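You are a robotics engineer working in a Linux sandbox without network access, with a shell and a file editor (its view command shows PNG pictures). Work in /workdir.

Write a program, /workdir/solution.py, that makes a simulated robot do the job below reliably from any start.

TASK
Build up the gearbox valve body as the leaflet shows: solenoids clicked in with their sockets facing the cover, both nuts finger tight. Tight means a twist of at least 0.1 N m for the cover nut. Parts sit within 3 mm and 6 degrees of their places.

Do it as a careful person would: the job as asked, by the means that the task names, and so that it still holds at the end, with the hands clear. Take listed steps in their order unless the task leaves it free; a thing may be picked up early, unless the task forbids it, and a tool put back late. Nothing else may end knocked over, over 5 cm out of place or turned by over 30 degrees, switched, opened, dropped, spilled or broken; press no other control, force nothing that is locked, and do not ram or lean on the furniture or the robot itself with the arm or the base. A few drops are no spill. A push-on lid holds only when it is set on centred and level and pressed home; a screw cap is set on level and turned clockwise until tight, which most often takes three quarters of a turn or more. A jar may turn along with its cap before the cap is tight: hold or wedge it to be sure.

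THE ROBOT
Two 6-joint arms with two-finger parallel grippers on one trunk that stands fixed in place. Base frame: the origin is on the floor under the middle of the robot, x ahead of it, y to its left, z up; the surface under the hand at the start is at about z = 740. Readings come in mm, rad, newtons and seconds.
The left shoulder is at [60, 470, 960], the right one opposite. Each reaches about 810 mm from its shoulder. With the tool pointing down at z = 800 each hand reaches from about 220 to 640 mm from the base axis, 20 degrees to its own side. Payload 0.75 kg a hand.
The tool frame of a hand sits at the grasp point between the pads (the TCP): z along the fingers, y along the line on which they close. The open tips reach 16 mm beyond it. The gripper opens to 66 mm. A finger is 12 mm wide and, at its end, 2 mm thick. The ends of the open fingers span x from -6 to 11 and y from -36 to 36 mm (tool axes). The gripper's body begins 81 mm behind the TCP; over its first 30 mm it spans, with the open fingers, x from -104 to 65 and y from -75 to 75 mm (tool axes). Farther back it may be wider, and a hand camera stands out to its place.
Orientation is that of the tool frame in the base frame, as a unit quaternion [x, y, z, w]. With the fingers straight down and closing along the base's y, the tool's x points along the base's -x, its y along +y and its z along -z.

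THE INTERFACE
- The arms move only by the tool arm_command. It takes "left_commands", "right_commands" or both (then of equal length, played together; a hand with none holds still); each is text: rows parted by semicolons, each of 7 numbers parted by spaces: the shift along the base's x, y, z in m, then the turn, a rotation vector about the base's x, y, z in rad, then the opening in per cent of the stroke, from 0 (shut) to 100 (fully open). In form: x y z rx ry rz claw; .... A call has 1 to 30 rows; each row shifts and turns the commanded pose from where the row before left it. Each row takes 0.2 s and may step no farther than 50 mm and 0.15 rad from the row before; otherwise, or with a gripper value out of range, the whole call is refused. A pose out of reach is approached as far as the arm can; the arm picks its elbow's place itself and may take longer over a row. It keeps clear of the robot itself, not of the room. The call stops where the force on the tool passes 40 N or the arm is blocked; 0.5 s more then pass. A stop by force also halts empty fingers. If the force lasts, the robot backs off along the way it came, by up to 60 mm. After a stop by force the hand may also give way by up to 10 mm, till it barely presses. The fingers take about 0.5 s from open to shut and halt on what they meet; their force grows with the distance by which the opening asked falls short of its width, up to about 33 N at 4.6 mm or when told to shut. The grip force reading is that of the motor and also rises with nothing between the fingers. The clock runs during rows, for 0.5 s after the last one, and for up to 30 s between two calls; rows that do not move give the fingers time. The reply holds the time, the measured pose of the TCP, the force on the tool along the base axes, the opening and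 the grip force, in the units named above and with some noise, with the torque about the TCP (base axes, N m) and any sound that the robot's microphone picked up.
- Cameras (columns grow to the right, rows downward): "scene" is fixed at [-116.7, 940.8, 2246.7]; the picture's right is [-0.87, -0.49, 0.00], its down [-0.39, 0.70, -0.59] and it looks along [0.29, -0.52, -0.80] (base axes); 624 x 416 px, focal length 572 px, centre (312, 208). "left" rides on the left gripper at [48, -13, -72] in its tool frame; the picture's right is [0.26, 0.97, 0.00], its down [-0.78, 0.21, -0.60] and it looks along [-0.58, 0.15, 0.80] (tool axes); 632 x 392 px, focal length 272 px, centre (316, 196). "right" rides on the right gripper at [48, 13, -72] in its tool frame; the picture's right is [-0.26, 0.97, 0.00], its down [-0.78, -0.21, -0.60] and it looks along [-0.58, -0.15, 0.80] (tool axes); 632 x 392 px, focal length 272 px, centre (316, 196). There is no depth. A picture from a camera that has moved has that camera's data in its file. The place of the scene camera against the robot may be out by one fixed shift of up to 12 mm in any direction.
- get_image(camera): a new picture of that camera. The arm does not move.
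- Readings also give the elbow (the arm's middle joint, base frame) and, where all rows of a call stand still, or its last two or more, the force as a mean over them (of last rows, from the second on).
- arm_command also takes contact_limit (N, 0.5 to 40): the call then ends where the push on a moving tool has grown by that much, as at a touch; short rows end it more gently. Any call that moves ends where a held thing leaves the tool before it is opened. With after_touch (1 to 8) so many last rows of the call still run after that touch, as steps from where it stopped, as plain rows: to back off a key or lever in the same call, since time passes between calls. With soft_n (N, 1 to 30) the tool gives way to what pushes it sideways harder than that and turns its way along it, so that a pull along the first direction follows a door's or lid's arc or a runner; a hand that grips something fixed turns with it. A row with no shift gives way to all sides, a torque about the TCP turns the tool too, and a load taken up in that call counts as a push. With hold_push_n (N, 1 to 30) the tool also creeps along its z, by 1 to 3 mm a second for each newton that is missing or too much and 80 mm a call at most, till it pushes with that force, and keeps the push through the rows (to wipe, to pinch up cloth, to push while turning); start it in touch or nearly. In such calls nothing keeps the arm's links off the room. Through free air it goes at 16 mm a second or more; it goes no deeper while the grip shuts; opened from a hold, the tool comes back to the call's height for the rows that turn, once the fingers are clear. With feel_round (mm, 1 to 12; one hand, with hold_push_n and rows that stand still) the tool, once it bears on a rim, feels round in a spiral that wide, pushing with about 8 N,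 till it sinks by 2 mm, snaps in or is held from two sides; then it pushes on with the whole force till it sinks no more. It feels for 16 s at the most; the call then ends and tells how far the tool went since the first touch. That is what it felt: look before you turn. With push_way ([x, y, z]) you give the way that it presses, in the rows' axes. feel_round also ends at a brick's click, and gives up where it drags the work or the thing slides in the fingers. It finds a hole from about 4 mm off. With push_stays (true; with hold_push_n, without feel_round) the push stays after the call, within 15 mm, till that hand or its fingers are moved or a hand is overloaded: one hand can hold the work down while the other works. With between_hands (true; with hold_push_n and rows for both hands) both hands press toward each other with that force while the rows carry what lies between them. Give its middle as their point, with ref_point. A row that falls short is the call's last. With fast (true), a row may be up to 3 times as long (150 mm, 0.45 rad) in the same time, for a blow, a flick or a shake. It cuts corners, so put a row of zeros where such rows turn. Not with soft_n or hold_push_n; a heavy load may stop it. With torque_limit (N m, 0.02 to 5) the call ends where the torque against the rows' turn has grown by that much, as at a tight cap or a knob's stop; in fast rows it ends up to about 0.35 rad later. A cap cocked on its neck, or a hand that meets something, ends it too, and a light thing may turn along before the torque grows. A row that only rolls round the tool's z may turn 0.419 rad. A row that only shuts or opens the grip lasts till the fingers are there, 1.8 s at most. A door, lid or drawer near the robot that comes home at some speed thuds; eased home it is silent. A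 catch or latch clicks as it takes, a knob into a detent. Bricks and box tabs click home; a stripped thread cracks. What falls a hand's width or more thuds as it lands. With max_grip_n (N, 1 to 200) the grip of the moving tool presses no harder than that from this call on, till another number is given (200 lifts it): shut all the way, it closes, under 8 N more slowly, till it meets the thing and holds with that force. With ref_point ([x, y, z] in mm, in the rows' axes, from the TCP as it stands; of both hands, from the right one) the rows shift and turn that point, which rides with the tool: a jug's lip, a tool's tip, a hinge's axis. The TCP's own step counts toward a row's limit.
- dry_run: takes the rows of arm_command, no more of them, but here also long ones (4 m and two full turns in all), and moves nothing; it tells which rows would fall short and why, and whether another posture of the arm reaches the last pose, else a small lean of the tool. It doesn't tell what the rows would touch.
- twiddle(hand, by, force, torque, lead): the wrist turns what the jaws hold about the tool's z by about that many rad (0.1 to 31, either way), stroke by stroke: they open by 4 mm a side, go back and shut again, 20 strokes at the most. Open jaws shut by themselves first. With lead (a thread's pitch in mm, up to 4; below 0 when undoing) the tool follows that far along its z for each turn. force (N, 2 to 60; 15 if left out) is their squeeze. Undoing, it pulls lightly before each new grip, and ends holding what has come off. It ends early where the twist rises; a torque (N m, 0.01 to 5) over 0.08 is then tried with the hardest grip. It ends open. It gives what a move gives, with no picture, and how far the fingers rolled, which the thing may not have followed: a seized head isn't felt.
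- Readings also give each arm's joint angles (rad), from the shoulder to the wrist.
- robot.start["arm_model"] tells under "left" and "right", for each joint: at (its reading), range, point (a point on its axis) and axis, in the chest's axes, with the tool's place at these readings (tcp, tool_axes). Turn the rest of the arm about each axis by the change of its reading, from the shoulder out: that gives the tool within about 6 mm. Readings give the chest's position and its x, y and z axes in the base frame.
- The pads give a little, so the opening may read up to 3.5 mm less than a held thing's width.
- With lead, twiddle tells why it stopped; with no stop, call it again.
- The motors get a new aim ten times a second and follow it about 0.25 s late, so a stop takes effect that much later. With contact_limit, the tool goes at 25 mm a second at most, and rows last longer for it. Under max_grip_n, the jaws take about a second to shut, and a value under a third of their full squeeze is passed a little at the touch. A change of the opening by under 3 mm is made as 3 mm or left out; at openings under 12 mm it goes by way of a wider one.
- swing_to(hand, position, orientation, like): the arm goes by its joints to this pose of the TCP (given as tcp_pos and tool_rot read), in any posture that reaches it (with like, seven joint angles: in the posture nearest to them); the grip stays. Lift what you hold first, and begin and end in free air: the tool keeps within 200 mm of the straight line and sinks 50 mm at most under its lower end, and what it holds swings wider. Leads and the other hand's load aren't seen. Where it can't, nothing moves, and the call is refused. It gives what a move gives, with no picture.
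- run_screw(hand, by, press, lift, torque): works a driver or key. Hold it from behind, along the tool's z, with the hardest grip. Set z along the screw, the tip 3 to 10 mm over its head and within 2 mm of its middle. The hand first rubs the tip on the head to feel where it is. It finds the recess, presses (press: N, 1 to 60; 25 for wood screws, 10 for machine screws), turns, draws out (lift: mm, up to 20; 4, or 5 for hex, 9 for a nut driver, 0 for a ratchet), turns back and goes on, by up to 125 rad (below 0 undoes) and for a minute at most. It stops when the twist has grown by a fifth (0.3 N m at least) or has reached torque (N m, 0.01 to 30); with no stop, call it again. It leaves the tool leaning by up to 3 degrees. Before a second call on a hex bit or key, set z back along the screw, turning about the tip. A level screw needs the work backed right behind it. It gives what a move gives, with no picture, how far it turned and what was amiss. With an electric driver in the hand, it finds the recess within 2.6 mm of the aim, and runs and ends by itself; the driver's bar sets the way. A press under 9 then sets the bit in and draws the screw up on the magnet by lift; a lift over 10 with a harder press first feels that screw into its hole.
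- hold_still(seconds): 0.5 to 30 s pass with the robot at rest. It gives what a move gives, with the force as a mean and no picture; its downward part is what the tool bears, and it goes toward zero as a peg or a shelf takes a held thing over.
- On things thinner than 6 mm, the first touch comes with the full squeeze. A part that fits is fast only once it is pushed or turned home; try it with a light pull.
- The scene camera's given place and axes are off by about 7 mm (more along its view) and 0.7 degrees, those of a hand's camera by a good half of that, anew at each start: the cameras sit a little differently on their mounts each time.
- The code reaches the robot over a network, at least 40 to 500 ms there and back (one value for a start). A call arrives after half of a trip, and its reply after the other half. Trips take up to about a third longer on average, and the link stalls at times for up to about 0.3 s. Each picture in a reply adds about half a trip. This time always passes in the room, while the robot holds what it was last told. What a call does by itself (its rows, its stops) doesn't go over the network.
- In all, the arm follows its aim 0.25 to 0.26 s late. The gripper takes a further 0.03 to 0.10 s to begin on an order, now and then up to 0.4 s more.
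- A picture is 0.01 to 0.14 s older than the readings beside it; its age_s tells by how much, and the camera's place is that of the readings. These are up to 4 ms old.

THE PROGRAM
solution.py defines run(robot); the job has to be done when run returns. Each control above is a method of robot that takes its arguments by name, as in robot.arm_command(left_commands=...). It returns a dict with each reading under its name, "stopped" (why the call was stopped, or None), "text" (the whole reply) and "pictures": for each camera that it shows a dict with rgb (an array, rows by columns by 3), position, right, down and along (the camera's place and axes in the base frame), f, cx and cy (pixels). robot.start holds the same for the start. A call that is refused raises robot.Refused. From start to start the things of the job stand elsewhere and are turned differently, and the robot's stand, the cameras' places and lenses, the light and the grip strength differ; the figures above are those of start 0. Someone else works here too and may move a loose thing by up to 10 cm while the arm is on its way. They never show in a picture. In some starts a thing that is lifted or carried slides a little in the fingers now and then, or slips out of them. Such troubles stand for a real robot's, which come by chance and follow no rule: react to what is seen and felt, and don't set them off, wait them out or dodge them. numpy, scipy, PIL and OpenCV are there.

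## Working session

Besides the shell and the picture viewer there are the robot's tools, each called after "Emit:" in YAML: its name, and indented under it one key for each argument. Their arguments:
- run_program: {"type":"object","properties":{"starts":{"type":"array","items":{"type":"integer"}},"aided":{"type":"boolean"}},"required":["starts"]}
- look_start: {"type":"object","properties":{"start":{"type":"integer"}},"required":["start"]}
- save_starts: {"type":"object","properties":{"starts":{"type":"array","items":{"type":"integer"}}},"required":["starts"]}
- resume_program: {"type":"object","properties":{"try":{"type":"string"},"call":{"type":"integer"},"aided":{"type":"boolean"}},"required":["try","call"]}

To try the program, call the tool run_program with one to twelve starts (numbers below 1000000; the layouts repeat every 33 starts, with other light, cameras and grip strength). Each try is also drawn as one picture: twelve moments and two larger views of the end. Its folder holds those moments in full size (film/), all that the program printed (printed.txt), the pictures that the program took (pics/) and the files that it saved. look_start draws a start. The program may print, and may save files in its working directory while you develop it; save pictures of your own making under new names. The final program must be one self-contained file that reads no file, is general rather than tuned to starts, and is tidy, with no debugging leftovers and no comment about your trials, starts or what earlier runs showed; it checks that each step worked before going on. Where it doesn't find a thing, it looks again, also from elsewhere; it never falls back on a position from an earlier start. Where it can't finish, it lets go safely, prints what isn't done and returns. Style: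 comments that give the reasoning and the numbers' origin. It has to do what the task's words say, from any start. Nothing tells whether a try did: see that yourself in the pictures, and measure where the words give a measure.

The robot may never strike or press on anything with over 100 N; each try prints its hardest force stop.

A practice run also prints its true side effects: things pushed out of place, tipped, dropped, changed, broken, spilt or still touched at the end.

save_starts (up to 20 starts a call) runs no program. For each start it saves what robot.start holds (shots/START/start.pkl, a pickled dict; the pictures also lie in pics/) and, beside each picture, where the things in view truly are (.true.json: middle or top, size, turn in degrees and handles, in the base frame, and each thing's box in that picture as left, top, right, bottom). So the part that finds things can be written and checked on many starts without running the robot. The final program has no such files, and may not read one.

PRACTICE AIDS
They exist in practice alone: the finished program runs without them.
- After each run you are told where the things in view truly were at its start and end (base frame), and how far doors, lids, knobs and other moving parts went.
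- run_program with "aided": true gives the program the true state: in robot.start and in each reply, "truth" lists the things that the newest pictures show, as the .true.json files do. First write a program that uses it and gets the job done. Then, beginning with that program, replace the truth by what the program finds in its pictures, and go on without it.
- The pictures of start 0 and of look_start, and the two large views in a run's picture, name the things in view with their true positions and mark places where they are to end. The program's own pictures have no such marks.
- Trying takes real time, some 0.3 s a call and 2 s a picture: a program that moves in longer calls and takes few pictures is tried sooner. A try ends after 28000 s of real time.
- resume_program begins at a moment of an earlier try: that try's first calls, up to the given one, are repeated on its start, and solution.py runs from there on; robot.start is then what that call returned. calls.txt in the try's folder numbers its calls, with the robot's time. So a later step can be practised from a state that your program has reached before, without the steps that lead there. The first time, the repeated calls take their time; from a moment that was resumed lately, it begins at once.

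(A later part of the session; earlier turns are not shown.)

View /workdir/tmp/o.png

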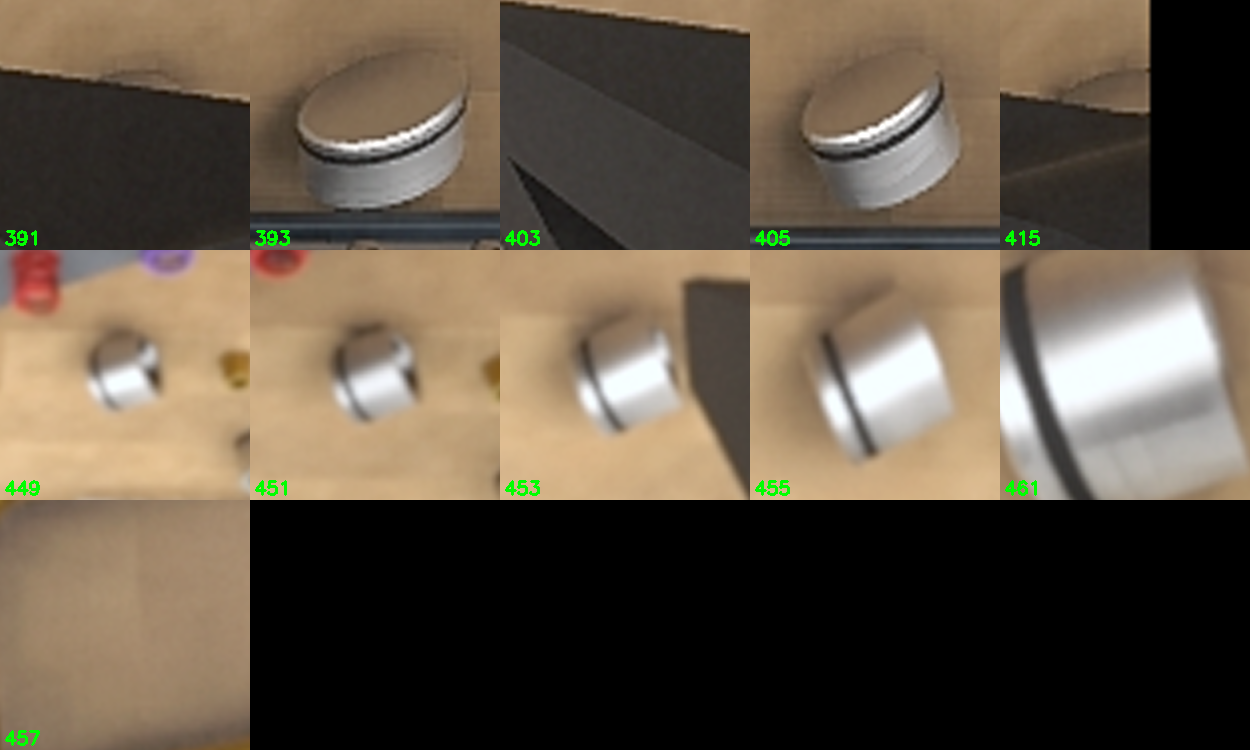

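```bash
cd /workdir; wc -l src/*.py; cat src/a_geom.py
```

```text
   87 src/a_geom.py
  189 src/b_vision.py
  299 src/c_arm.py
  292 src/d_parts.py
  165 src/e_plan.py
  420 src/f_job.py
   41 src/x1.py
   44 src/x2.py
   58 src/x3.py
   53 src/x4.py
   20 src/x5.py
   12 src/x6.py
    7 src/x7.py
   21 src/x8.py
    6 src/x9.py
   54 src/xc.py
    9 src/xq.py
    5 src/xr.py
   35 src/z_dev.py
 1817 total
import collections
import contextlib
import functools
import itertools

import cv2
import numpy as np
from scipy.optimize import least_squares
from scipy.spatial.transform import Rotation

DEG = np.pi / 180
TABLE = -52.0  # the body's top lies 52 mm over the bench


class Trouble(Exception):
    """A step could not be done."""


# ---------------------------------------------------------------- poses (4 x 4 matrices)

def at(x=0.0, y=0.0, z=0.0):
    return np.array([[1, 0, 0, x], [0, 1, 0, y], [0, 0, 1, z], [0, 0, 0, 1.0]])


def rx(a):
    c, s = np.cos(a), np.sin(a)
    return np.array([[1, 0, 0, 0], [0, c, -s, 0], [0, s, c, 0], [0, 0, 0, 1.0]])


def ry(a):
    c, s = np.cos(a), np.sin(a)
    return np.array([[c, 0, s, 0], [0, 1, 0, 0], [-s, 0, c, 0], [0, 0, 0, 1.0]])


def rz(a):
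    c, s = np.cos(a), np.sin(a)
    return np.array([[c, -s, 0, 0], [s, c, 0, 0], [0, 0, 1, 0], [0, 0, 0, 1.0]])


def pose(R, p):
    T = np.eye(4)
    T[:3, :3], T[:3, 3] = R, p
    return T


def inv(T):
    return pose(T[:3, :3].T, -T[:3, :3].T @ T[:3, 3])


def apply(T, points):
    return np.asarray(points, float) @ T[:3, :3].T + T[:3, 3]


def nudge(T, d):
    """T shifted by d[:3] and turned about its own origin by the rotation vector d[3:]."""
    return pose(cv2.Rodrigues(np.array(d[3:], float))[0] @ T[:3, :3], T[:3, 3] + d[:3])


def gap(A, B):
    """The d for which nudge(A, d) is B."""
    return np.r_[B[:3, 3] - A[:3, 3], Rotation.from_matrix(B[:3, :3] @ A[:3, :3].T).as_rotvec()]


def heading(T):
    return np.arctan2(T[1, 0], T[0, 0])


def unit(v):
    return v / (np.linalg.norm(v, axis=-1, keepdims=True) + 1e-12)


def pointing(azimuth, tilt=0.0, lean=0.0):
    """Fingers down, tipped by tilt towards the azimuth (about the closing line), then by lean to its left."""
    return rz(azimuth) @ ry(np.pi - tilt) @ rx(-lean)


# ---------------------------------------------------------------- the valve body
# Measured by bundle adjustment on hand camera pictures. Rows are x, y; the radii are those of the chamfers' rims.

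SOLENOID_HOLES = [(49.9, 105.0 - 42 * i) for i in range(6)]
BORES = [(-34.2, 75.1 - 40 * i) for i in range(3)]
SCREEN_HOLES = [(0.8, -80.0), (0.8, -115.0)]
PIPE_HOLES = [(-49.2, -76.0), (-49.2, -120.0)]
STUDS, STUD_TOP = [(-34.2, 113.1), (-34.2, -42.9)], 36.5
HOLES = np.array([(*c, r) for cs, r in ((SOLENOID_HOLES, 8.95), (BORES, 16.05), (SCREEN_HOLES, 8.05), (PIPE_HOLES, 6.12))
                  for c in cs])
BODY_X, BODY_Y = (-69.3, 74.8), 135.15
```

```bash
cd /workdir; cat src/b_vision.py
```

```text
# ---------------------------------------------------------------- fitting outlines to pictures

class View:
    """A picture together with the pose of its camera (x right, y down, z along), and the hand's pose and opening."""

    def __init__(self, rgb, f, centre, T, tool, width):
        self.rgb, self.f, self.centre, self.T = rgb.astype(np.float32), f, np.array(centre) - 0.5, T
        self.tool, self.width, self.masks = tool, width, {}

    def project(self, points):
        d = (points - self.T[:3, 3]) @ self.T[:3, :3]
        return self.centre + self.f * d[..., :2] / np.maximum(d[..., 2:], 1.0)

    def shows(self, uv):
        return ((uv > 2) & (uv < np.array(self.rgb.shape[1::-1]) - 3)).all(-1)

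    def plan(self, image, z, corner, size, step):
        """The image as seen from above, taken to lie at height z; rows run along x and columns along y."""
        x, y = np.meshgrid(*(c + np.arange(0, s, step) for c, s in zip(corner, size)), indexing="ij")
        return sample(image, self.project(np.stack([x, y, np.full_like(x, z)], -1)))


def sample(image, uv):
    uv = uv.astype(np.float32)
    return cv2.remap(image, uv[..., 0], uv[..., 1], cv2.INTER_LINEAR, borderValue=(np.nan,) * 4)


def circle(x, y, z, radius, count):
    """Edge points as rows of place and direction. Outlines run anticlockwise, seen from above, round the darker side."""
    a = np.arange(count) * 2 * np.pi / count
    c, s, o = np.cos(a), np.sin(a), np.zeros(count)
    return np.stack([x + radius * c, y + radius * s, z + o, -s, c, o], 1)


def line(a, b, count):
    a, b = np.array(a, float), np.array(b, float)
    return np.c_[a + np.outer((np.arange(count) + 0.5) / count, b - a), np.tile(unit(b - a), (count, 1))]


def backwards(edges):
    return edges * [1, 1, 1, -1, -1, -1]


def edge_normals(view, T, edges):
    """Places of the edge points, their pixels, and the picture's normals towards the brighter side."""
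    places = apply(T, edges[:, :3])
    uv = view.project(places)
    along = unit(view.project(places + 0.1 * edges[:, 3:] @ T[:3, :3].T) - uv)
    return places, uv, along[:, ::-1] * [-1, 1]


def find_edges(image, uv, normal, reach):
    """The offset of the best edge along each normal, to a fraction of a pixel; its slope; the level behind it.

    In a grey image only rising edges count, in a colour image any change does.
    """
    s = np.arange(-reach - 3, reach + 3.01, 0.5)
    rays = uv[:, None] + normal[:, None] * s[:, None]
    profile = sum(sample(image, rays + k * (normal[:, ::-1] * [1, -1])[:, None]) for k in (-1, 0, 1)) / 3
    slope, peaks = np.zeros_like(profile), np.zeros(profile.shape[:2])
    slope[:, 2:-2] = np.nan_to_num(profile[:, 4:] - profile[:, :-4] + profile[:, 3:-1] - profile[:, 1:-3]) / 3
    if image.ndim == 3:
        slope, profile = np.linalg.norm(slope, axis=2), profile[..., 0]
    peaks[:, 1:-1] = slope[:, 1:-1] * (slope[:, 1:-1] >= np.maximum(slope[:, 2:], slope[:, :-2]))
    peaks[:, abs(s) > reach] = 0
    i, j = np.arange(len(uv)), np.clip((peaks * np.exp(-0.5 * (s / reach) ** 2)).argmax(1), 1, len(s) - 2)
    a, b, c = slope[i, j - 1], peaks[i, j], slope[i, j + 1]
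    offset = s[j] + 0.25 * np.clip((a - c) / (a - 2 * b + c - 1e-9), -1, 1)
    return offset, b, np.nan_to_num(profile[i, np.minimum(j + 6, len(s) - 1)])


def spread(*sigmas):
    """The covariance for these standard deviations of a pose (shifts and turns, as for nudge)."""
    return np.diag(np.square(sigmas))


class Fit:
    """The pose T of a thing, from moving its outline onto the edges in a picture.

    outline(T) gives the edge points that show, in the thing's frame, good(slope, level) tells which measured edges
    count, and cov how far the pose may be off the guess. hits is the number of points that end within a pixel of
    an edge, share their part of those in the picture.
    """

    def __init__(self, view, image, outline, good, guess, cov, reaches, start=None):
        prior = np.linalg.inv(cov)
        self.T, self.cov, self.hits, self.share = guess if start is None else start, cov, 0, 0.0
        for reach in reaches:
            edges = outline(self.T)
            if len(edges) < 6:
                self.hits, self.share = 0, 0.0
                return
            _, uv, normal = edge_normals(view, self.T, edges)
            offset, slope, level = find_edges(image, uv, normal, reach)
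            shown = view.shows(uv)
            ok = good(slope, level) & shown
            target, normal = (uv + normal * offset[:, None])[ok], normal[ok]
            for _ in range(4):
                places = apply(self.T, edges[ok, :3])
                d = apply(inv(view.T), places)
                miss = ((target - view.project(places)) * normal).sum(1)
                g = (np.c_[normal, -(normal * d[:, :2]).sum(1) / d[:, 2]] * view.f / d[:, 2:]) @ view.T[:3, :3].T
                J = np.c_[g, np.cross(places - self.T[:3, 3], g)]
                # Neighbouring points share their errors, so each counts as if it were good to one pixel only.
                weighted = J / (1 + (miss * 4 / reach) ** 2)[:, None]
                self.cov = np.linalg.inv(weighted.T @ J + prior)
                self.T = nudge(self.T, self.cov @ (weighted.T @ miss - prior @ gap(guess, self.T)))
            self.hits = int((abs(miss) < 1).sum())
            self.share = self.hits / max(shown.sum(), 20)


def body_lines():
    """The body's outline and its five printed Z-shaped channels, each 2.8 mm wide."""
    (x0, x1), y = BODY_X, BODY_Y
    edges = [line((x1, y - 12, 0), (x1, 12 - y, 0), 40), line((x0, 12 - y, 0), (x0, y - 12, 0), 40),
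             line((x0 + 12, y, 0), (x1 - 12, y, 0), 24), line((x1 - 12, -y, 0), (x0 + 12, -y, 0), 24)]
    for (_, y), bend in zip(SOLENOID_HOLES, (20, 13, 6, 20, 13)):
        for a, b in (((29, y), (bend + 3, y)), ((bend, y + 3), (bend, y + 15)), ((bend - 3, y + 18), (-2, y + 18))):
            middle = line((*a, 0), (*b, 0), int(np.hypot(*np.subtract(a, b)) / 3))
            side = np.c_[1.39 * np.cross(middle[:, 3:], [0, 0, 1]), np.zeros((len(middle), 3))]
            edges += [middle + side, backwards(middle - side)]
    return np.vstack(edges)


BODY_LINES = body_lines()
BODY_RIMS = np.vstack([circle(x, y, 0, r, int(8 + 1.5 * r)) for x, y, r in HOLES])


def body_outline(eye):
    """Only the near half of a hole's rim is sharp: the far half runs into the lit chamfer."""
    near = (unit(eye - BODY_RIMS[:, :3]) * np.cross(BODY_RIMS[:, 3:], [0, 0, 1])).sum(1) > -0.1
    return np.vstack([BODY_LINES, BODY_RIMS[near]])


def bright_edge(slope, level):
    ok = slope > 0.04 * level + 2
    return ok & (level > 0.7 * np.percentile(level[ok], 70)) if ok.any() else ok


def fit_body(view, guess, cov, reaches, hidden=None):
    """In the blue channel the grey top is much brighter than the wood, the holes and the fingers."""
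    edges = body_outline(apply(inv(guess), view.T[:3, 3]))
    edges = edges[~hidden(edges[:, :3])] if hidden else edges
    return Fit(view, view.rgb[..., 2].copy(), lambda T: edges, bright_edge, guess, cov, reaches)


def search_body(view):
    """Finds the body anywhere within 350 mm of the frame's origin by its pattern of dark holes."""
    step, corner = 2.0, np.array([-350.0, -350.0])
    top = np.nan_to_num(np.log(view.plan(np.ascontiguousarray(view.rgb[..., 2]), 0, corner, (700, 700), step) + 25), nan=4.0)
    grid = np.stack(np.meshgrid(np.arange(-100, 101, step), np.arange(-160, 161, step), indexing="ij"), -1)
    guesses = []
    for yaw in np.arange(-21, 22, 3) * DEG:
        d = np.linalg.norm((grid @ rz(yaw)[:2, :2])[:, :, None] - HOLES[:, :2], axis=3) - HOLES[:, 2]
        round_it, inside = (d > 1) & (d < 7), d < -1
        score = cv2.filter2D(top, -1, (round_it / round_it.sum((0, 1)) - inside / inside.sum((0, 1))).sum(2))
        best = np.unravel_index(score.argmax(), score.shape)
        guesses.append((score[best], at(*(corner + step * np.array(best))) @ rz(yaw)))
    guesses.sort(key=lambda g: -g[0])
    fits = [fit_body(view, T, spread(40, 40, 40, 0.15, 0.15, 0.15), (12, 8, 6, 4, 3, 2)) for _, T in guesses[:4]]
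    return max(fits, key=lambda fit: fit.hits)


def finger_edges():
    """The outline of the open fingers' last 25 mm (inner edge, tip, outer edge), fitted to hand camera pictures."""
    edges = []
    for side in (-1, 1):
        a, b, c = np.array([[-0.35, 33 * side, 16.3], [9.35, 33 * side, 16.3], [9.35, 35.5 * side, 16.3]])
        inner, outer = np.array([[-0.36, 0.10 * side, -1], [0.21, 0.42 * side, -1]])
        finger = np.vstack([line(a + 25 * inner, a + 3 * inner, 14), line(a + [1.5, 0, 0], b - [1.5, 0, 0], 10),
                            line(c + 4 * outer, c + 25 * outer, 14)])
        edges.append(finger if side < 0 else backwards(finger))
    return np.vstack(edges)


def fit_fingers(view, image):
    """The tool's pose in a view whose camera stands at its nominal place in the tool frame."""
    edges = finger_edges()
    dim = np.log(image + 15)

    def contrast(T):
        _, uv, normal = edge_normals(view, T, edges)
        return np.nansum(np.minimum(sample(dim, (uv + 3 * normal)[None]) - sample(dim, (uv - 3 * normal)[None]), 0.4))

    guess = max((at(*d) for d in itertools.product(range(-10, 11, 2), range(-10, 11, 2), range(-12, 13, 4))), key=contrast)
    # The cameras' mounts are off by some millimetres but by less than half a degree.
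    return Fit(view, image, lambda T: edges, lambda slope, level: slope > 4, guess, spread(8, 8, 8, 0.007, 0.007, 0.007), (8, 5, 3, 2))
```

```bash
cd /workdir; cat src/c_arm.py
```

```text
# ---------------------------------------------------------------- one arm

# Link lengths and joint ranges, from robot.start["arm_model"]. The upper arm is cranked by CRANK.
UPPER_ARM, CRANK, FOREARM, HAND = 305.85, 0.19595, 300.0, 199.7
LONGEST_REACH = 598.0  # of the wrist; straighter than this, the elbow no longer follows well
# The wrist stays bent, as its two rolls line up at zero.
JOINT_LOW, JOINT_HIGH = np.array([[-2.85, -1.65, 0.15, -1.95, 0.14, -2.85], [2.85, 1.215, 2.85, 1.95, 2.05, 2.85]])
STIFFNESS = np.array([300.0, 280.0, 380.0, 60.0, 65.0, 60.0])  # N m / rad, roughly: torque over lag while pressing
STROKE = 66.0
# Unknowns of the calibration and how large they may be: six joint offsets, the camera's shift and turn on its
# mount, and the shift and turn of the robot's frame against the body.
SPREAD = np.array([0.002, 0.01, 0.01, 0.08, 0.08, 0.08] + [8] * 3 + [0.007] * 3 + [300, 300, 6, 0.3])


def lead(q, way):
    """How far each joint's aim must lie ahead of where it is to stop, moving up (way 1) or down (way -1).

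    Friction grows with the load, so the sag and the friction of shoulder and elbow both go by the links' levers.
    The factors are fitted to slow sweeps of each joint in free air.
    """
    a, b, c = np.sin([q[1] + CRANK, q[1] + q[2], q[1] + q[2] + q[4]])
    up = np.array([2.1, -7.4 * a - 1.7 * b, 1.1 * b - 4.4 * c, 3.0, 3.5 - 1.8 * c, 2.0])
    down = np.array([-2.1, -24.9 * a - 19.7 * b - 2.5 * c, -15.1 * b - 5.0 * c, -3.0, -3.5 - 1.8 * c, -2.0])
    return np.where(way > 0, up, down) / 1000


def eased(length, pace):
    """Fractions of a way, one for each row, that start and end gently and step about pace at the most."""
    count = max(1, int(np.ceil(1.4 * length / pace)))
    u = np.arange(1, count + 1) / count
    return 0.75 * (1 - np.cos(np.pi * u)) / 2 + 0.25 * u


class Arm:
    """An arm with its hand camera. Poses are the true ones in the body's frame; q are joint readings.

    The readings are off by a constant angle in each joint, so these are worked out from pictures of the body.
    """

    def __init__(self, robot, name):
        self.robot, self.name, self.side = robot, name, (-1 if name == "left" else 1)
        self.shoulder = np.array([60.0, -470.0 * self.side, 960.0])
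        self.mount = rz(15 * DEG * self.side) @ at(51, 0, -72.3) @ ry(-36.7 * DEG) @ rz(np.pi / 2)
        self.rest = at(-170, -30 - 400 * self.side, 210) @ pointing(0)  # out of the other arm's way
        self.errors, self.sights, self.fingers, self.tint = np.zeros(16), [], None, np.ones(3)
        self.way, self.trim, self.opening, self.parked = np.ones(6), np.zeros(6), STROKE, False
        self.part = self.hold = None  # what the hand holds, and its pose in the tool frame
        self.snapped = False  # whether a snap has been heard since this was last cleared
        self.partner, self.synced = self, False  # the other arm; whether aim is exactly the commanded pose
        self.read(robot.start)
        self.aim = self.q.copy()

    # -- kinematics

    def links(self, q):
        """The frames after each joint, in the robot's frame."""
        s, frames, T = self.side, [], at(*self.shoulder)
        for step in (rz(s * q[0]), ry(q[1] + CRANK), at(z=UPPER_ARM) @ ry(q[2] - CRANK), at(z=FOREARM) @ rz(s * q[3]),
                     ry(q[4]), rz(s * q[5]) @ at(z=HAND)):
            T = T @ step
            frames.append(T)
        return frames

    def chain(self, q):
        return self.links(q)[-1]

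    def unchain(self, T, longest=np.inf):
        """The joint angles for a pose in the robot's frame, and the distance from shoulder to wrist that it needs."""
        w = T[:3, 3] - HAND * T[:3, 2] - self.shoulder
        waist, reach = np.arctan2(w[1], w[0]), np.linalg.norm(w)
        bend = np.arccos(np.clip((min(reach, longest) ** 2 - UPPER_ARM ** 2 - FOREARM ** 2) / (2 * UPPER_ARM * FOREARM), -1, 1))
        lift = np.arctan2(np.hypot(w[0], w[1]), w[2]) - np.arctan2(FOREARM * np.sin(bend), UPPER_ARM + FOREARM * np.cos(bend))
        M = (rz(waist) @ ry(lift + bend))[:3, :3].T @ T[:3, :3]
        return np.array([self.side * waist, lift - CRANK, bend + CRANK, self.side * np.arctan2(M[1, 2], M[0, 2]),
                         np.arccos(np.clip(M[2, 2], -1, 1)), self.side * np.arctan2(M[2, 1], -M[2, 0])]), reach

    def base(self, errors=None):
        """The robot's frame in that of the body, which stands about 490 mm ahead with its top at 792 mm."""
        e = self.errors if errors is None else errors
        return at(*e[12:15]) @ rz(e[15]) @ at(-490, -30, -792)

    def tool(self, q=None, errors=None):
        e = self.errors if errors is None else errors
        return self.base(e) @ self.chain((self.q if q is None else q) + e[:6])

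    def camera(self, errors=None):
        """The camera's pose in the tool frame."""
        return nudge(self.mount, (self.errors if errors is None else errors)[6:12])

    def joints(self, T):
        q, reach = self.unchain(inv(self.base()) @ T, LONGEST_REACH)
        return q - self.errors[:6], reach

    def reaches(self, T):
        q, reach = self.joints(T)
        return reach < LONGEST_REACH and q[4] > 0.3 and (q > JOINT_LOW).all() and (q < JOINT_HIGH).all()

    def outward(self, point):
        """The azimuth from the shoulder to a point."""
        d = np.asarray(point)[:2] - apply(self.base(), self.shoulder)[:2]
        return np.arctan2(d[1], d[0])

    def tipped(self, T, point):
        """T, tipped about the point by up to 4 degrees where that spares the arm its last 20 mm of reach."""
        out = self.outward(point)
        tip = np.clip((self.joints(T)[1] - 578) / HAND, 0, 4 * DEG)
        return at(*point) @ rz(out) @ ry(-tip) @ rz(-out) @ inv(at(*point)) @ T

    def jacobian(self, point):
        """Shift of a point that rides on the tool, and the tool's turn, for each joint's turn."""
        frames = [self.base() @ T for T in self.links(self.q + self.errors[:6])]
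        axes = [T[:3, k] * (self.side if k == 2 else 1) for T, k in zip(frames, (2, 1, 1, 2, 1, 2))]
        return np.array([np.r_[np.cross(a, point - T[:3, 3]), a] for a, T in zip(axes, frames)]).T

    # -- moving

    def read(self, reply):
        self.reply = reply
        self.snapped |= "snap" in reply.get("text", "")
        self.q = self.unchain(pose(Rotation.from_quat(reply[self.name + "_tool_rot"]).as_matrix(), reply[self.name + "_tcp_pos"]))[0]
        self.width = reply[self.name + "_opening"]

    def swing(self, T):
        """Goes to T in free air. Unlike rows, this also tells exactly what the commanded pose is."""
        q = self.joints(T)[0]
        self.way = np.sign(q - self.q)
        self.aim = q + lead(q, self.way)
        A = self.chain(self.aim)
        self.read(self.robot.swing_to(hand=self.name, position=A[:3, 3].tolist(),
                                      orientation=Rotation.from_matrix(A[:3, :3]).as_quat().tolist()))
        self.synced = True
        return self.went()

    def went(self):
        """Whether the last call ran through. A stop resets the commanded poses of both arms to where they then are."""
        if self.reply["stopped"] or "out of reach" in self.reply["text"]:
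            self.aim, self.synced, self.partner.synced = self.q.copy(), False, False
            return False
        return True

    def sync(self):
        if not self.synced:
            with contextlib.suppress(self.robot.Refused):
                self.swing(self.tool())

    def rows(self, a, b):
        """Rows from one joint aim to another, within the limits of 50 mm and 0.15 rad a row (0.419 for a pure roll)."""
        d = gap(self.chain(a), self.chain(b))
        most = 0.41 if (a[:5] == b[:5]).all() else 0.145
        if np.linalg.norm(d[:3]) < 48 and np.linalg.norm(d[3:]) < most and abs(b - a).max() < 0.5:
            return [d / [1000, 1000, 1000, 1, 1, 1]]
        return self.rows(a, (a + b) / 2) + self.rows((a + b) / 2, b)

    def send(self, aims, **options):
        """Plays joint aims as rows. Returns False where the robot stopped them or fell short."""
        claw = np.clip(100 * self.opening / STROKE, 0, 100)
        rows = [row for a, b in zip([self.aim] + aims, aims) for row in self.rows(a, b)]
        for first in range(0, len(rows), 30):
            text = ";".join(" ".join(f"{v:.6f}" for v in (*row, claw)) for row in rows[first:first + 30])
            self.read(self.robot.arm_command(**{self.name + "_commands": text}, **options))
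            if not self.went():
                return False
        self.aim = aims[-1]
        return True

    def follow(self, path, extra=0.0, **options):
        """Moves through joint readings, each aim set ahead by the friction and sag to be expected."""
        aims, last = [], self.q
        for q in path:
            moving = abs(q - last) > 0.0015
            self.way, last = np.where(moving, np.sign(q - last), self.way), np.where(moving, q, last)
            aims.append(q + lead(q, self.way) + self.trim + extra)
        return self.send(aims, **options)

    def line(self, start, end, pace):
        d = gap(start, end)
        return [self.joints(nudge(start, u * d))[0] for u in eased(max(np.linalg.norm(d[:3]), 250 * np.linalg.norm(d[3:])), pace)]

    def arc(self, start, end, pace):
        """A way that is straight in the joints, and so stays within reach."""
        a, b = self.joints(start)[0], self.joints(end)[0]
        length = max(np.linalg.norm(gap(start, end)[:3]), 250 * abs(b - a).max())
        return [a + u * (b - a) for u in eased(length, pace)]

    def move(self, T, pace=25.0, **options):
        return self.follow(self.line(self.tool(), T, pace), **options)

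    def settle(self, T, point=(0, 0, 0), tolerance=0.7, height=1.5):
        """Corrects until the point (tool frame) is within tolerance sideways and within height of where T puts it.

        Each move scatters by about half a millimetre, and by more far out, so the tolerances widen with each try.
        """
        for ease in 1.12 ** np.arange(12):
            now = self.tool()
            miss = np.r_[apply(T, point) - apply(now, point), gap(now, T)[3:]]
            if max(np.hypot(*miss[:2]) / tolerance, abs(miss[2]) / height, np.linalg.norm(miss[3:]) / 0.02) < ease:
                return True
            # Damped, since the aims scatter by some mrad in a way that hardly moves the tool.
            J = self.jacobian(apply(now, point)) * np.array([1, 1, 0.5, 60, 60, 60])[:, None]
            step = np.linalg.solve(J.T @ J + 50.0 ** 2 * np.eye(6), J.T @ (miss * [1, 1, 0.5, 60, 60, 60]))
            self.way = np.where(abs(step) > [0.0005, 0.002, 0.001, 0.001, 0.001, 0.002], np.sign(step), self.way)
            self.trim = np.clip(self.trim + 0.5 * step, -0.03, 0.03)
            q = self.joints(T)[0]
            if not self.send([q + lead(q, self.way) + self.trim]):
                break
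        return False

    def slide(self, T, start, end, point, most):
        """Moves T's height from start to end while a part in the hand runs in its hole through the point.

        An aim that runs ahead of a soft arm also pushes sideways and wedges the part. So each step is short and
        begins where the hand has got to, and where it sticks a straight force is added, up to most newtons.
        """
        way, force = np.sign(end - start), 0.0
        for _ in range(12):
            here = gap(T, self.tool())[2]
            if way * (end - here) < 2.5:
                return True
            there = here + np.clip(end - here, -12, 12)
            went = self.follow(self.line(at(z=here) @ T, at(z=there) @ T, 5), self.give(point, -way * force))
            stuck = way * (gap(T, self.tool())[2] - here) < 0.3 * abs(there - here)
            note('      slide', here, there, force, gap(T, self.tool())[:3], np.array(self.reply[self.name + '_wrist_force']))
            if not went or stuck and force >= most:
                break
            force = min(most, force + 5) if stuck else max(0.0, force - 5)
        return False

    def roll(self, angle, pace=0.4, **options):
        """Turns the last joint alone to this reading."""
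        angles = np.linspace(self.aim[5], angle, 2 + int(abs(angle - self.aim[5]) / pace))[1:]
        return self.send([np.r_[self.aim[:5], a] for a in angles], **options)

    def grip(self, opening, force=200):
        """Sets the opening in mm and returns the width that the fingers stop at."""
        self.opening = opening
        self.send([self.aim], max_grip_n=force)
        return self.width

    def give(self, point, force):
        """How far the joints give under a downward push of this force at the point."""
        return self.jacobian(np.array(point, float))[:3].T @ [0, 0, -force] / 1000 / STIFFNESS

    def press(self, T, point, force):
        q = self.joints(T)[0]
        return self.send([q + lead(q, self.way) + self.trim + self.give(point, force)] * 2)

    def relax(self):
        """Takes the push off, so that the hand stays put when it lets go."""
        self.send([self.q + (lead(self.q, np.ones(6)) + lead(self.q, -np.ones(6))) / 2 + self.trim])

    # -- looking

    def look(self):
        picture = self.robot.get_image(camera=self.name)["pictures"][self.name]
        return View(picture["rgb"] / self.tint, picture["f"], (picture["cx"], picture["cy"]), self.tool() @ self.camera(), self.tool(), self.width)

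    def facing(self, point, attitude, distance, row=110.0):
        """The tool pose with this attitude that shows the point in that picture row, which the fingers leave free."""
        ray = unit(np.array([0, (row - 196) / 272, 1]))
        return at(*(np.array(point) - apply(attitude @ self.camera(), distance * ray))) @ attitude

    def learn(self, view, fit):
        """Takes a sight of the body into the calibration and moves the view to where it then stands."""
        # The readings are good to about 0.25 mm and 1.2 mrad at the tool.
        lever = np.eye(6)
        lever[:3, 3:] = np.cross(np.eye(3), fit.T[:3, 3] - self.tool()[:3, 3]).T
        cov = 0.3 * fit.cov + lever @ np.diag([0.25 ** 2] * 3 + [0.0012 ** 2] * 3) @ lever.T
        self.sights.append((self.q.copy(), inv(view.T) @ fit.T, np.linalg.cholesky(np.linalg.inv(cov)).T))
        self.calibrate()
        view.tool, view.T = self.tool(), self.tool() @ self.camera()

    def calibrate(self):
        def misses(x):
            e = x * SPREAD
            camera = self.camera(e)
            out = [x] + [weight @ gap(np.eye(4), self.tool(q, e) @ camera @ seen) for q, seen, weight in self.sights[-30:]]
            if self.fingers:
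                out.append(self.fingers[1] @ gap(np.eye(4), camera @ self.fingers[0]))
            return np.concatenate(out)

        self.errors = least_squares(misses, self.errors / SPREAD, loss="soft_l1", f_scale=2.0, x_scale="jac", max_nfev=12).x * SPREAD

    def learn_fingers(self, views):
        """Finds the camera's place against the open fingers, which alone stay dark in all of the views."""
        view = views[-1]
        view = View(view.rgb, view.f, view.centre + 0.5, self.mount, np.eye(4), STROKE)
        fit = fit_fingers(view, np.median([v.rgb.max(2) for v in views], 0).astype(np.float32))
        if fit.share > 0.6:
            self.fingers = (inv(self.mount) @ fit.T, np.linalg.cholesky(np.linalg.inv(0.3 * fit.cov)).T)
            self.calibrate()

    def learn_tint(self, views):
        """The body's top is neutral grey, which tells the camera's colour cast."""
        places = np.array(list(itertools.product(range(-15, 35, 5), range(-60, 120, 5), [0])), float)
        colours = np.vstack([sample(view.rgb, view.project(places)[None])[0] for view in views])
        colours = colours[colours.sum(1) > np.nanmedian(colours.sum(1))]
        self.tint = np.median(colours / colours.mean(1, keepdims=True), 0)
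```

```bash
cd /workdir; cat src/d_parts.py
```

```text
# ---------------------------------------------------------------- the parts
# Each part has its origin in the middle of its top and z up. Sizes are fitted to hand camera pictures.

# Hue range (degrees), least and most saturation, least and most brightness against the wood's, all with the body
# taken as neutral grey. The wood itself has a hue of 32 and a saturation of 0.42.
PAINTS = {"orange": (10, 28, 0.6, 1, 0.3, 9), "yellow": (44, 62, 0.62, 1, 0.6, 9), "green": (110, 150, 0.35, 1, 0.2, 9),
          "blue": (205, 235, 0.45, 1, 0.2, 9), "red": (-20, 13, 0.33, 1, 0.25, 9), "purple": (245, 295, 0.25, 1, 0.2, 9),
          "brass": (35, 54, 0.5, 1, 0.2, 9), "mesh": (34, 48, 0.42, 1, 0.15, 0.62), "grey": (0, 360, 0, 0.22, 0.6, 9),
          "white": (0, 360, 0, 0.22, 0.8, 9), "black": (0, 360, 0, 0.16, 0.22, 0.6), "dark": (0, 360, 0, 1, 0, 0.55)}
# Sections of a finger: z, least and most x (tool axes), thickness. Read from side views by the other hand.
FINGER = np.array([[-74, -22, 22, 24], [-48, -26, 28, 27], [-33, -21, 20, 22], [-9, -9.5, 14.6, 13], [16.3, -0.4, 9.4, 2.5]])
TILTS = np.arange(0, 56, 5) * DEG  # of the hand; tipped farther, the camera would meet the bench


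def painted(view, paint):
    if paint not in view.masks:
        hue, saturation, value = cv2.split(cv2.cvtColor(cv2.GaussianBlur(view.rgb, (0, 0), 0.6), cv2.COLOR_RGB2HSV))
        wood = (abs(hue - 32) < 5) & (abs(saturation - 0.42) < 0.08)
        value = value / (np.median(value[wood]) if wood.sum() > 3000 else np.percentile(value, 75))
        h0, h1, s0, s1, v0, v1 = PAINTS[paint]
        view.masks[paint] = (((hue - h0) % 360 <= h1 - h0) & (saturation >= s0) & (saturation <= s1)
                             & (value >= v0) & (value <= v1)).astype(np.float32)
    return view.masks[paint]


def post(x, y, radius, bottom, top, half=(0, 0)):
    """A solid: an upright cylinder, which half draws out to a block with round corners."""
    return (x, y, *half, radius, bottom, top)


def distances(points, solids):
    """How far each point lies outside the nearest of the solids (below zero inside)."""
    solids, p = np.asarray(solids, float), points[..., None, :]
    d = abs(p[..., :2] - solids[:, :2]) - solids[:, 2:4]
    aside = np.linalg.norm(np.maximum(d, 0), axis=-1) + np.minimum(d.max(-1), 0) - solids[:, 4]
    above = np.maximum(p[..., 2] - solids[:, 6], solids[:, 5] - p[..., 2])
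    return np.where((aside > 0) & (above > 0), np.hypot(aside, above), np.maximum(aside, above)).min(-1)


def finger_section(z):
    return [np.interp(z, FINGER[:, 0], FINGER[:, k]) for k in (1, 2, 3)]


def behind_fingers(view, places):
    """Which of the places the fingers hide."""
    p, eye = apply(inv(view.tool), places), apply(inv(view.tool), view.T[:3, 3])
    z = np.arange(-50.0, 16.4, 2.0)
    u = (z - eye[2]) / np.maximum(p[:, 2:] - eye[2], 1e-6)
    x, y = (eye[k] + u * (p[:, k:k + 1] - eye[k]) for k in (0, 1))
    low, high, thick = finger_section(z)
    inner = view.width / 2 + 0.1 * (16.3 - z)  # the fingers' edges are bevelled more and more away from the tips
    return ((u < 1) & (x > low - 1) & (x < high + 1) & (abs(y) > inner) & (abs(y) < view.width / 2 + thick + 0.5)).any(1)


def ring(z, radius, count=None, y=0.0):
    return circle(0, y, z, radius, count or int(12 + 1.6 * radius))


def rim(eye, z, radius, face=0):
    """What shows of a ring on a cylinder: all of it on an end that faces the eye (1 top, -1 bottom), else the near side."""
    edges = ring(z, radius)
    return edges if face * (eye[2] - z) > 0 else edges[edges[:, :2] @ eye[:2] > radius * (1.5 * radius + 0.2 * np.hypot(*eye[:2]))]


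def flanks(eye, path, radius):
    """The two silhouettes of a tube along a path of places and directions."""
    side = np.c_[radius * unit(np.cross(path[:, 3:], eye - path[:, :3])), np.zeros((len(path), 3))]
    return np.vstack([path + side, path - side])


def barrel(eye, radius, top, bottom):
    steep = abs(unit(eye)[2])
    return flanks(eye, line((0, 0, top), (0, 0, bottom), int(1 + (top - bottom) / 2.5 * np.sqrt(1 - steep ** 2))), radius)


def polygon(corners, z, count):
    return np.vstack([line((*a, z), (*b, z), count) for a, b in zip(corners, corners[1:])])


def spots(*points):
    return np.array(points, float)


class Kind:
    """What the parts of one sort share, and how they are found in pictures.

    outline(eye) lists their edges. marks are (points, paint, share): so many of the points show that paint (None:
    the part's own), or with a share below zero do not show it. period is the turn that leaves a part looking the
    same (0 if it is round). stored is the height of its top at the start and floor that of what it stands in or on.
    The fingers come down with room to spare on each side, facing one of the azimuths, and take it where it is width
    wide, as far as depth below its top. It is pushed home with push newtons, if need be by fingertips span apart.
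    """

    period, floor, azimuths, leans, shifts, pad, room, side = 0.0, TABLE, [0.0], [0.0], [0.0], 4.3, 6.0, "right"
    push, span = 15.0, 4.0

    def __init__(self):
        self.name, self.solids = type(self).__name__.lower(), np.array(self.solids, float)
        self.height, self.grips = -self.solids[:, 5].min(), np.array(list(itertools.product(self.azimuths, TILTS, self.leans, self.shifts)))
        self.size = (abs(self.solids[:, :2]) + self.solids[:, 2:4] + self.solids[:, 4:5]).max()

    def turns(self):
        """The turns that make no difference to the part; a nut turns to suit the pads."""
        return np.arange(0, 2 * np.pi - 0.01, self.period if self.period >= np.pi else 15 * DEG)

    def hold(self, azimuth, tilt, lean, shift):
        """The part's pose in the tool frame.

        Its axis crosses the pads 5 mm behind the tips, so at any tilt it leaves them near their lowest corner.
        """
        T = pointing(azimuth, tilt, lean) @ at(-self.pad, 0, -15 if lean else -11.4)
        tips = apply(T, list(itertools.product((-0.4, 9.4), (-self.width / 2 - self.room, self.width / 2 + self.room), [16.3])))[:, 2]
        depth = min(self.depth + 30 * abs(lean), self.height - 2)
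        return inv(at(shift * np.cos(azimuth), shift * np.sin(azimuth), -depth - tips.min()) @ T)

    def edges(self, view, T, floor):
        """The edge points that neither the part itself, the floor round it nor the fingers hide."""
        eye = apply(inv(T), view.T[:3, 3])
        edges = np.vstack(self.outline(eye))
        rays = edges[:, None, :3] + unit(eye - edges[:, :3])[:, None] * np.arange(3, 40, 4.0)[:, None]
        places = apply(T, edges[:, :3])
        return edges[(distances(rays, self.solids).min(1) > -1.5) & (places[:, 2] > floor) & ~behind_fingers(view, places)]

    def likeness(self, view, paint, R, places, count=None):
        """How well the paints match (0 to 1) for a part that is turned by R, at each of the places."""
        score = np.ones(len(places))
        for points, own, share in self.marks[:count]:
            live = np.flatnonzero(score > 0.3)
            for some in np.array_split(live, len(live) // 30000 + 1) if len(live) else []:
                uv = view.project(places[some, None] + points[:, :3] @ R.T)
                shown = np.nan_to_num(sample(painted(view, own or paint), uv)).mean(1)
                score[some] *= np.minimum(1, shown / share if share > 0 else (shown - 1) / share)
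        return score

    def contrast(self, view, T, floor, R, places, blur):
        """How clearly the outline shows (0 to 1) at each of many poses near T, given by their turns and places."""
        edges = self.edges(view, T, floor)
        if len(edges) < 6:
            return np.zeros(len(places))
        normal = blur * edge_normals(view, T, edges)[2]
        uv = view.project(places[:, None] + edges[:, :3] @ np.swapaxes(R, -1, -2))
        step = np.nan_to_num(np.linalg.norm(sample(view.rgb, uv + normal) - sample(view.rgb, uv - normal), axis=2))
        return (step / (step + 30)).mean(1)

    def track(self, view, guess, cov, floor=-np.inf):
        """Fits the part near a guess. Random trials come first, as rings that lie close together trap a plain fit."""
        root, rng, best = np.linalg.cholesky(cov), np.random.default_rng(0), np.zeros(6)
        for scale, blur in ((1.0, 2.0), (0.35, 1.2)):
            trials = np.vstack([best, best + scale * rng.normal(size=(400, 6))])
            d = trials @ root.T
            R = Rotation.from_rotvec(d[:, 3:]).as_matrix() @ guess[:3, :3]
            score = self.contrast(view, nudge(guess, d[0]), floor, R, guess[:3, 3] + d[:, :3], blur)
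            best = trials[(score - 0.002 * (trials ** 2).sum(1)).argmax()]
        return Fit(view, view.rgb, lambda T: self.edges(view, T, floor), lambda slope, level: slope > 6, guess, cov, (3, 2, 2),
                   nudge(guess, root @ best))

    def sureness(self, view, paint, fit):
        """The quality of a fit from close by, where the fingers may hide some of the paint."""
        points, own, share = self.marks[0]
        places = apply(fit.T, points[:, :3])
        places = places[~behind_fingers(view, places) & view.shows(view.project(places))]
        shown = sample(painted(view, own or paint), view.project(places)[None]).mean() if len(places) else share
        return fit.share * min(1, shown / share + 0.4)

    def find(self, view, paint, top, floor, centre, radius):
        """Fits of the parts that stand with their tops at this height within radius of centre, the best first."""
        steps = np.arange(-radius, radius, 2.0)
        places = np.stack(np.meshgrid(steps + centre[0], steps + centre[1], [top]), -1).reshape(-1, 3)
        places = places[view.shows(view.project(places)) & (np.linalg.norm(places - view.T[:3, 3], axis=1) < 420)]
        # The first mark looks the same at any turn, so it can weed out places before turns are tried.
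        places = places[self.likeness(view, paint, np.eye(3), places, 1) > 0.5]
        turns = [rz(a) for a in (np.arange(0, self.period, min(0.25, 5 / self.size)) if self.period else [0.0])]
        scores = np.array([self.likeness(view, paint, R[:3, :3], places) for R in turns])
        fits = []
        while scores.size and scores.max() > 0.55 and len(fits) < 10:
            peak = places[scores.max(0).argmax()]
            near, options = np.linalg.norm(places - peak, axis=1) < self.size + 12, []
            for R, score in zip(turns, scores):
                live = np.flatnonzero(near & (score > 0.4))
                if len(live):
                    value = self.contrast(view, at(*peak) @ R, floor, R[:3, :3], places[live], 1.5) * np.sqrt(score[live])
                    options.append((value.max(), at(*places[live[value.argmax()]]) @ R))
            guess = max(options, key=lambda option: option[0])[1]
            fit = self.track(view, guess, spread(2, 2, 1.2, 0.005, 0.005, 3 / self.size if self.period else 0.01), floor)
            fit.quality = fit.share * self.likeness(view, paint, fit.T[:3, :3], fit.T[None, :3, 3])[0]
            fits.append(fit)
            scores[:, near & (np.linalg.norm(places - guess[:3, 3], axis=1) < self.size + 12) | (places == peak).all(1)] = 0
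        return sorted(fits, key=lambda fit: -fit.quality)


class Solenoid(Kind):
    """The socket points along -x."""

    period, stored, floor = 2 * np.pi, TABLE + 74, TABLE + 30
    width, depth, azimuths = 28, 18, np.arange(-20, 21, 5) * DEG  # turned farther, a pad meets the socket
    side, push, span = "left", 28.0, 8.0
    solids = [post(0, 0, 14, -44, 0), post(0, 0, 8, -66, 0), post(-14, 0, 1, -18, 0, (7.6, 6.6))]
    marks = [(ring(0, 10, 12), None, 0.95), (spots((-19, 5, 0), (-19, -5, 0), (-15, 0, 0)), None, 0.95),
             (np.vstack([ring(0, 17, 12)[[0, 1, 2, 3, 9, 10, 11], :3], spots((-19, 12, 0), (-19, -12, 0), (-26, 0, 0))]), None, -0.75)]

    def outline(self, eye):
        """The cap with its socket, the brass can under it, and the stem with two black seals."""
        top = ring(0, 12.6, 44)
        edges = [top[top[:, 0] > -9.5], polygon([(-13, 7.7), (-23, 7.7), (-23, -7.7), (-13, -7.7)], 0.5, 5), barrel(eye, 13.7, -2, -42),
                 rim(eye, -26.7, 13.7), rim(eye, -42.4, 13.5), barrel(eye, 7.8, -46, -64), rim(eye, -65.6, 7.5)]
        edges += [rim(eye, z, 8) for z in (-50.7, -58.6, -60.5)]
        if eye[0] < -35:  # the black face of the socket shows
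            edges += [line((-23.2, -5, z), (-23.2, 5, z), 5) for z in (-3, -14)] + [line((-23.2, y, -4), (-23.2, y, -13), 4) for y in (-5.9, 5.9)]
        return edges


class Screen(Kind):
    stored, floor, width, depth = TABLE + 46, TABLE + 18, 14, 14
    solids = [post(0, 0, 7, -40, 0)]
    marks = [(ring(0, 4, 8), None, 0.95), (ring(-19, 5, 16), "mesh", 0.25), (ring(-19, 14, 16), "mesh", -0.85)]

    def outline(self, eye):
        return [rim(eye, -1.1, 6.85, 1), barrel(eye, 6.95, -1, -38), rim(eye, -13.4, 6.9), rim(eye, -34.3, 6.9), rim(eye, -38.8, 6.85, -1)]


class Pipe(Kind):
    """A bow with its feet 44 mm apart along y."""

    period, stored, floor, width, depth, azimuths = np.pi, TABLE + 59, TABLE + 18, 10, 11.5, [np.pi / 2]
    push, span = 12.0, 14.0
    solids = [post(0, 0, 5, -10, 0, (0, 22)), post(0, -22, 5, -53, 0), post(0, 22, 5, -53, 0)]
    marks = [(ring(-5, 2, 6), None, 0.3),
             (spots(*itertools.product((-2, 2), range(-14, 15, 4), [-5]), *itertools.product((-2, 2), (-22, 22), (-13, -20, -27))), None, 0.7),
             (spots(*itertools.product((-9, 9), (-10, 0, 10), [-5]), (0, 33, -5), (0, -33, -5)), None, -0.8)]

    def outline(self, eye):
        a = (np.arange(5) + 0.5) * np.pi / 10
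        bend = np.stack([0 * a, 10.5 + 11.5 * np.cos(a), -16.5 + 11.5 * np.sin(a), 0 * a, -np.sin(a), np.cos(a)], 1)
        half = np.vstack([line((0, 22, -52), (0, 22, -16.5), 12), bend, line((0, 10.5, -5), (0, 0, -5), 4)])
        feet = [ring(-53, 5, 16, y) for y in (-22, 22)]
        return ([flanks(eye, np.vstack([half, half * [1, -1, 1, 1, -1, 1]]), 4.9)]
                + [foot[np.cross(foot[:, 3:], [0, 0, 1]) @ unit(eye - foot[0, :3]) > 0.2] for foot in feet])


class Piston(Kind):
    stored, width, depth, shifts = TABLE + 24, 30, 13, [0.0, -6.0, -12.0]
    span = 23.5  # on its rim
    solids = [post(0, 0, 15, -24, 0)]
    marks = [(ring(0, 13, 16), None, 0.95), (ring(0, 18, 16), None, -0.9)]

    def outline(self, eye):
        return [rim(eye, 0, 15, 1), ring(0, 11.1), barrel(eye, 15, -1, -23), rim(eye, -17.2, 15), rim(eye, -20.3, 15)]


class Spring(Kind):
    stored, floor, width, depth = TABLE + 38, TABLE + 18, 18, 15
    push, span = 3.0, 13.0
    solids = [post(0, 0, 9, -32, 0)]
    marks = [(ring(0, 7.5, 12), None, 0.85), (ring(0, 12, 12), None, -0.7), (ring(-10, 7.5, 12), None, 0.5)]

    def outline(self, eye):
        return [rim(eye, -0.3, 8.5, 1), ring(-0.3, 6.7), barrel(eye, 8.8, -1, -31), rim(eye, -31.5, 8.7, -1)]


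class Cover(Kind):
    """It lies along y."""

    period, stored, width, depth, azimuths = np.pi, TABLE + 28, 44, 20, [np.pi / 2]
    # Far out, only a hand that leans across it and takes it near one end gets there.
    leans, shifts, room = np.arange(-24, 25, 6) * DEG, [0.0, -30.0, -60.0], 9.0
    side, span = "left", 12.0
    solids = [post(0, 0, 4, -28, 0, (18, 86))]
    marks = [(ring(0, 10, 6), None, 0.9), (spots(*itertools.product((-17, 17), range(-84, 85, 24), [0])), None, 0.95),
             (spots(*itertools.product((-27, 27), (-70, 0, 70), [0]), (0, 95, 0), (0, -95, 0)), None, -0.8),
             (spots((0, 78, 0), (0, -78, 0)), None, -0.6)]

    def outline(self, eye):
        return ([line((x, -82, 0), (x, 82, 0), 36) for x in (-22, 22)] + [line((-15, y, 0), (15, y, 0), 10) for y in (-90, 90)]
                + [ring(0, 3.9, 20, y) for y in (-78, 78)] + [ring(1.3, 15.2, 20, y) for y in (-40, 0, 40)])


class Nut(Kind):
    """Two of its flats face along y."""

    period, stored, width, depth, shifts = np.pi / 3, TABLE + 13, 13, 9.5, [0.0, -4.0]
    pad = 0.0  # it has to sit on the wrist's axis to be screwed on
    solids = [post(0, 0, 7.5, -13, 0), post(0, 0, 8.5, -13, -11)]
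    marks = [(ring(0, 5.6, 12), None, 0.7), (ring(0, 1.8, 6), "dark", 0.7), (ring(0, 13, 12), None, -0.7)]

    def outline(self, eye):
        corners = [(7.5 * np.cos(a), 7.5 * np.sin(a)) for a in np.arange(7) * np.pi / 3]
        return [ring(0, 4.2, 24), polygon(corners, 0, 3), rim(eye, -12.8, 8.45)]


SOLENOID, SCREEN, PIPE, PISTON, SPRING, COVER, NUT = Solenoid(), Screen(), Pipe(), Piston(), Spring(), Cover(), Nut()
```

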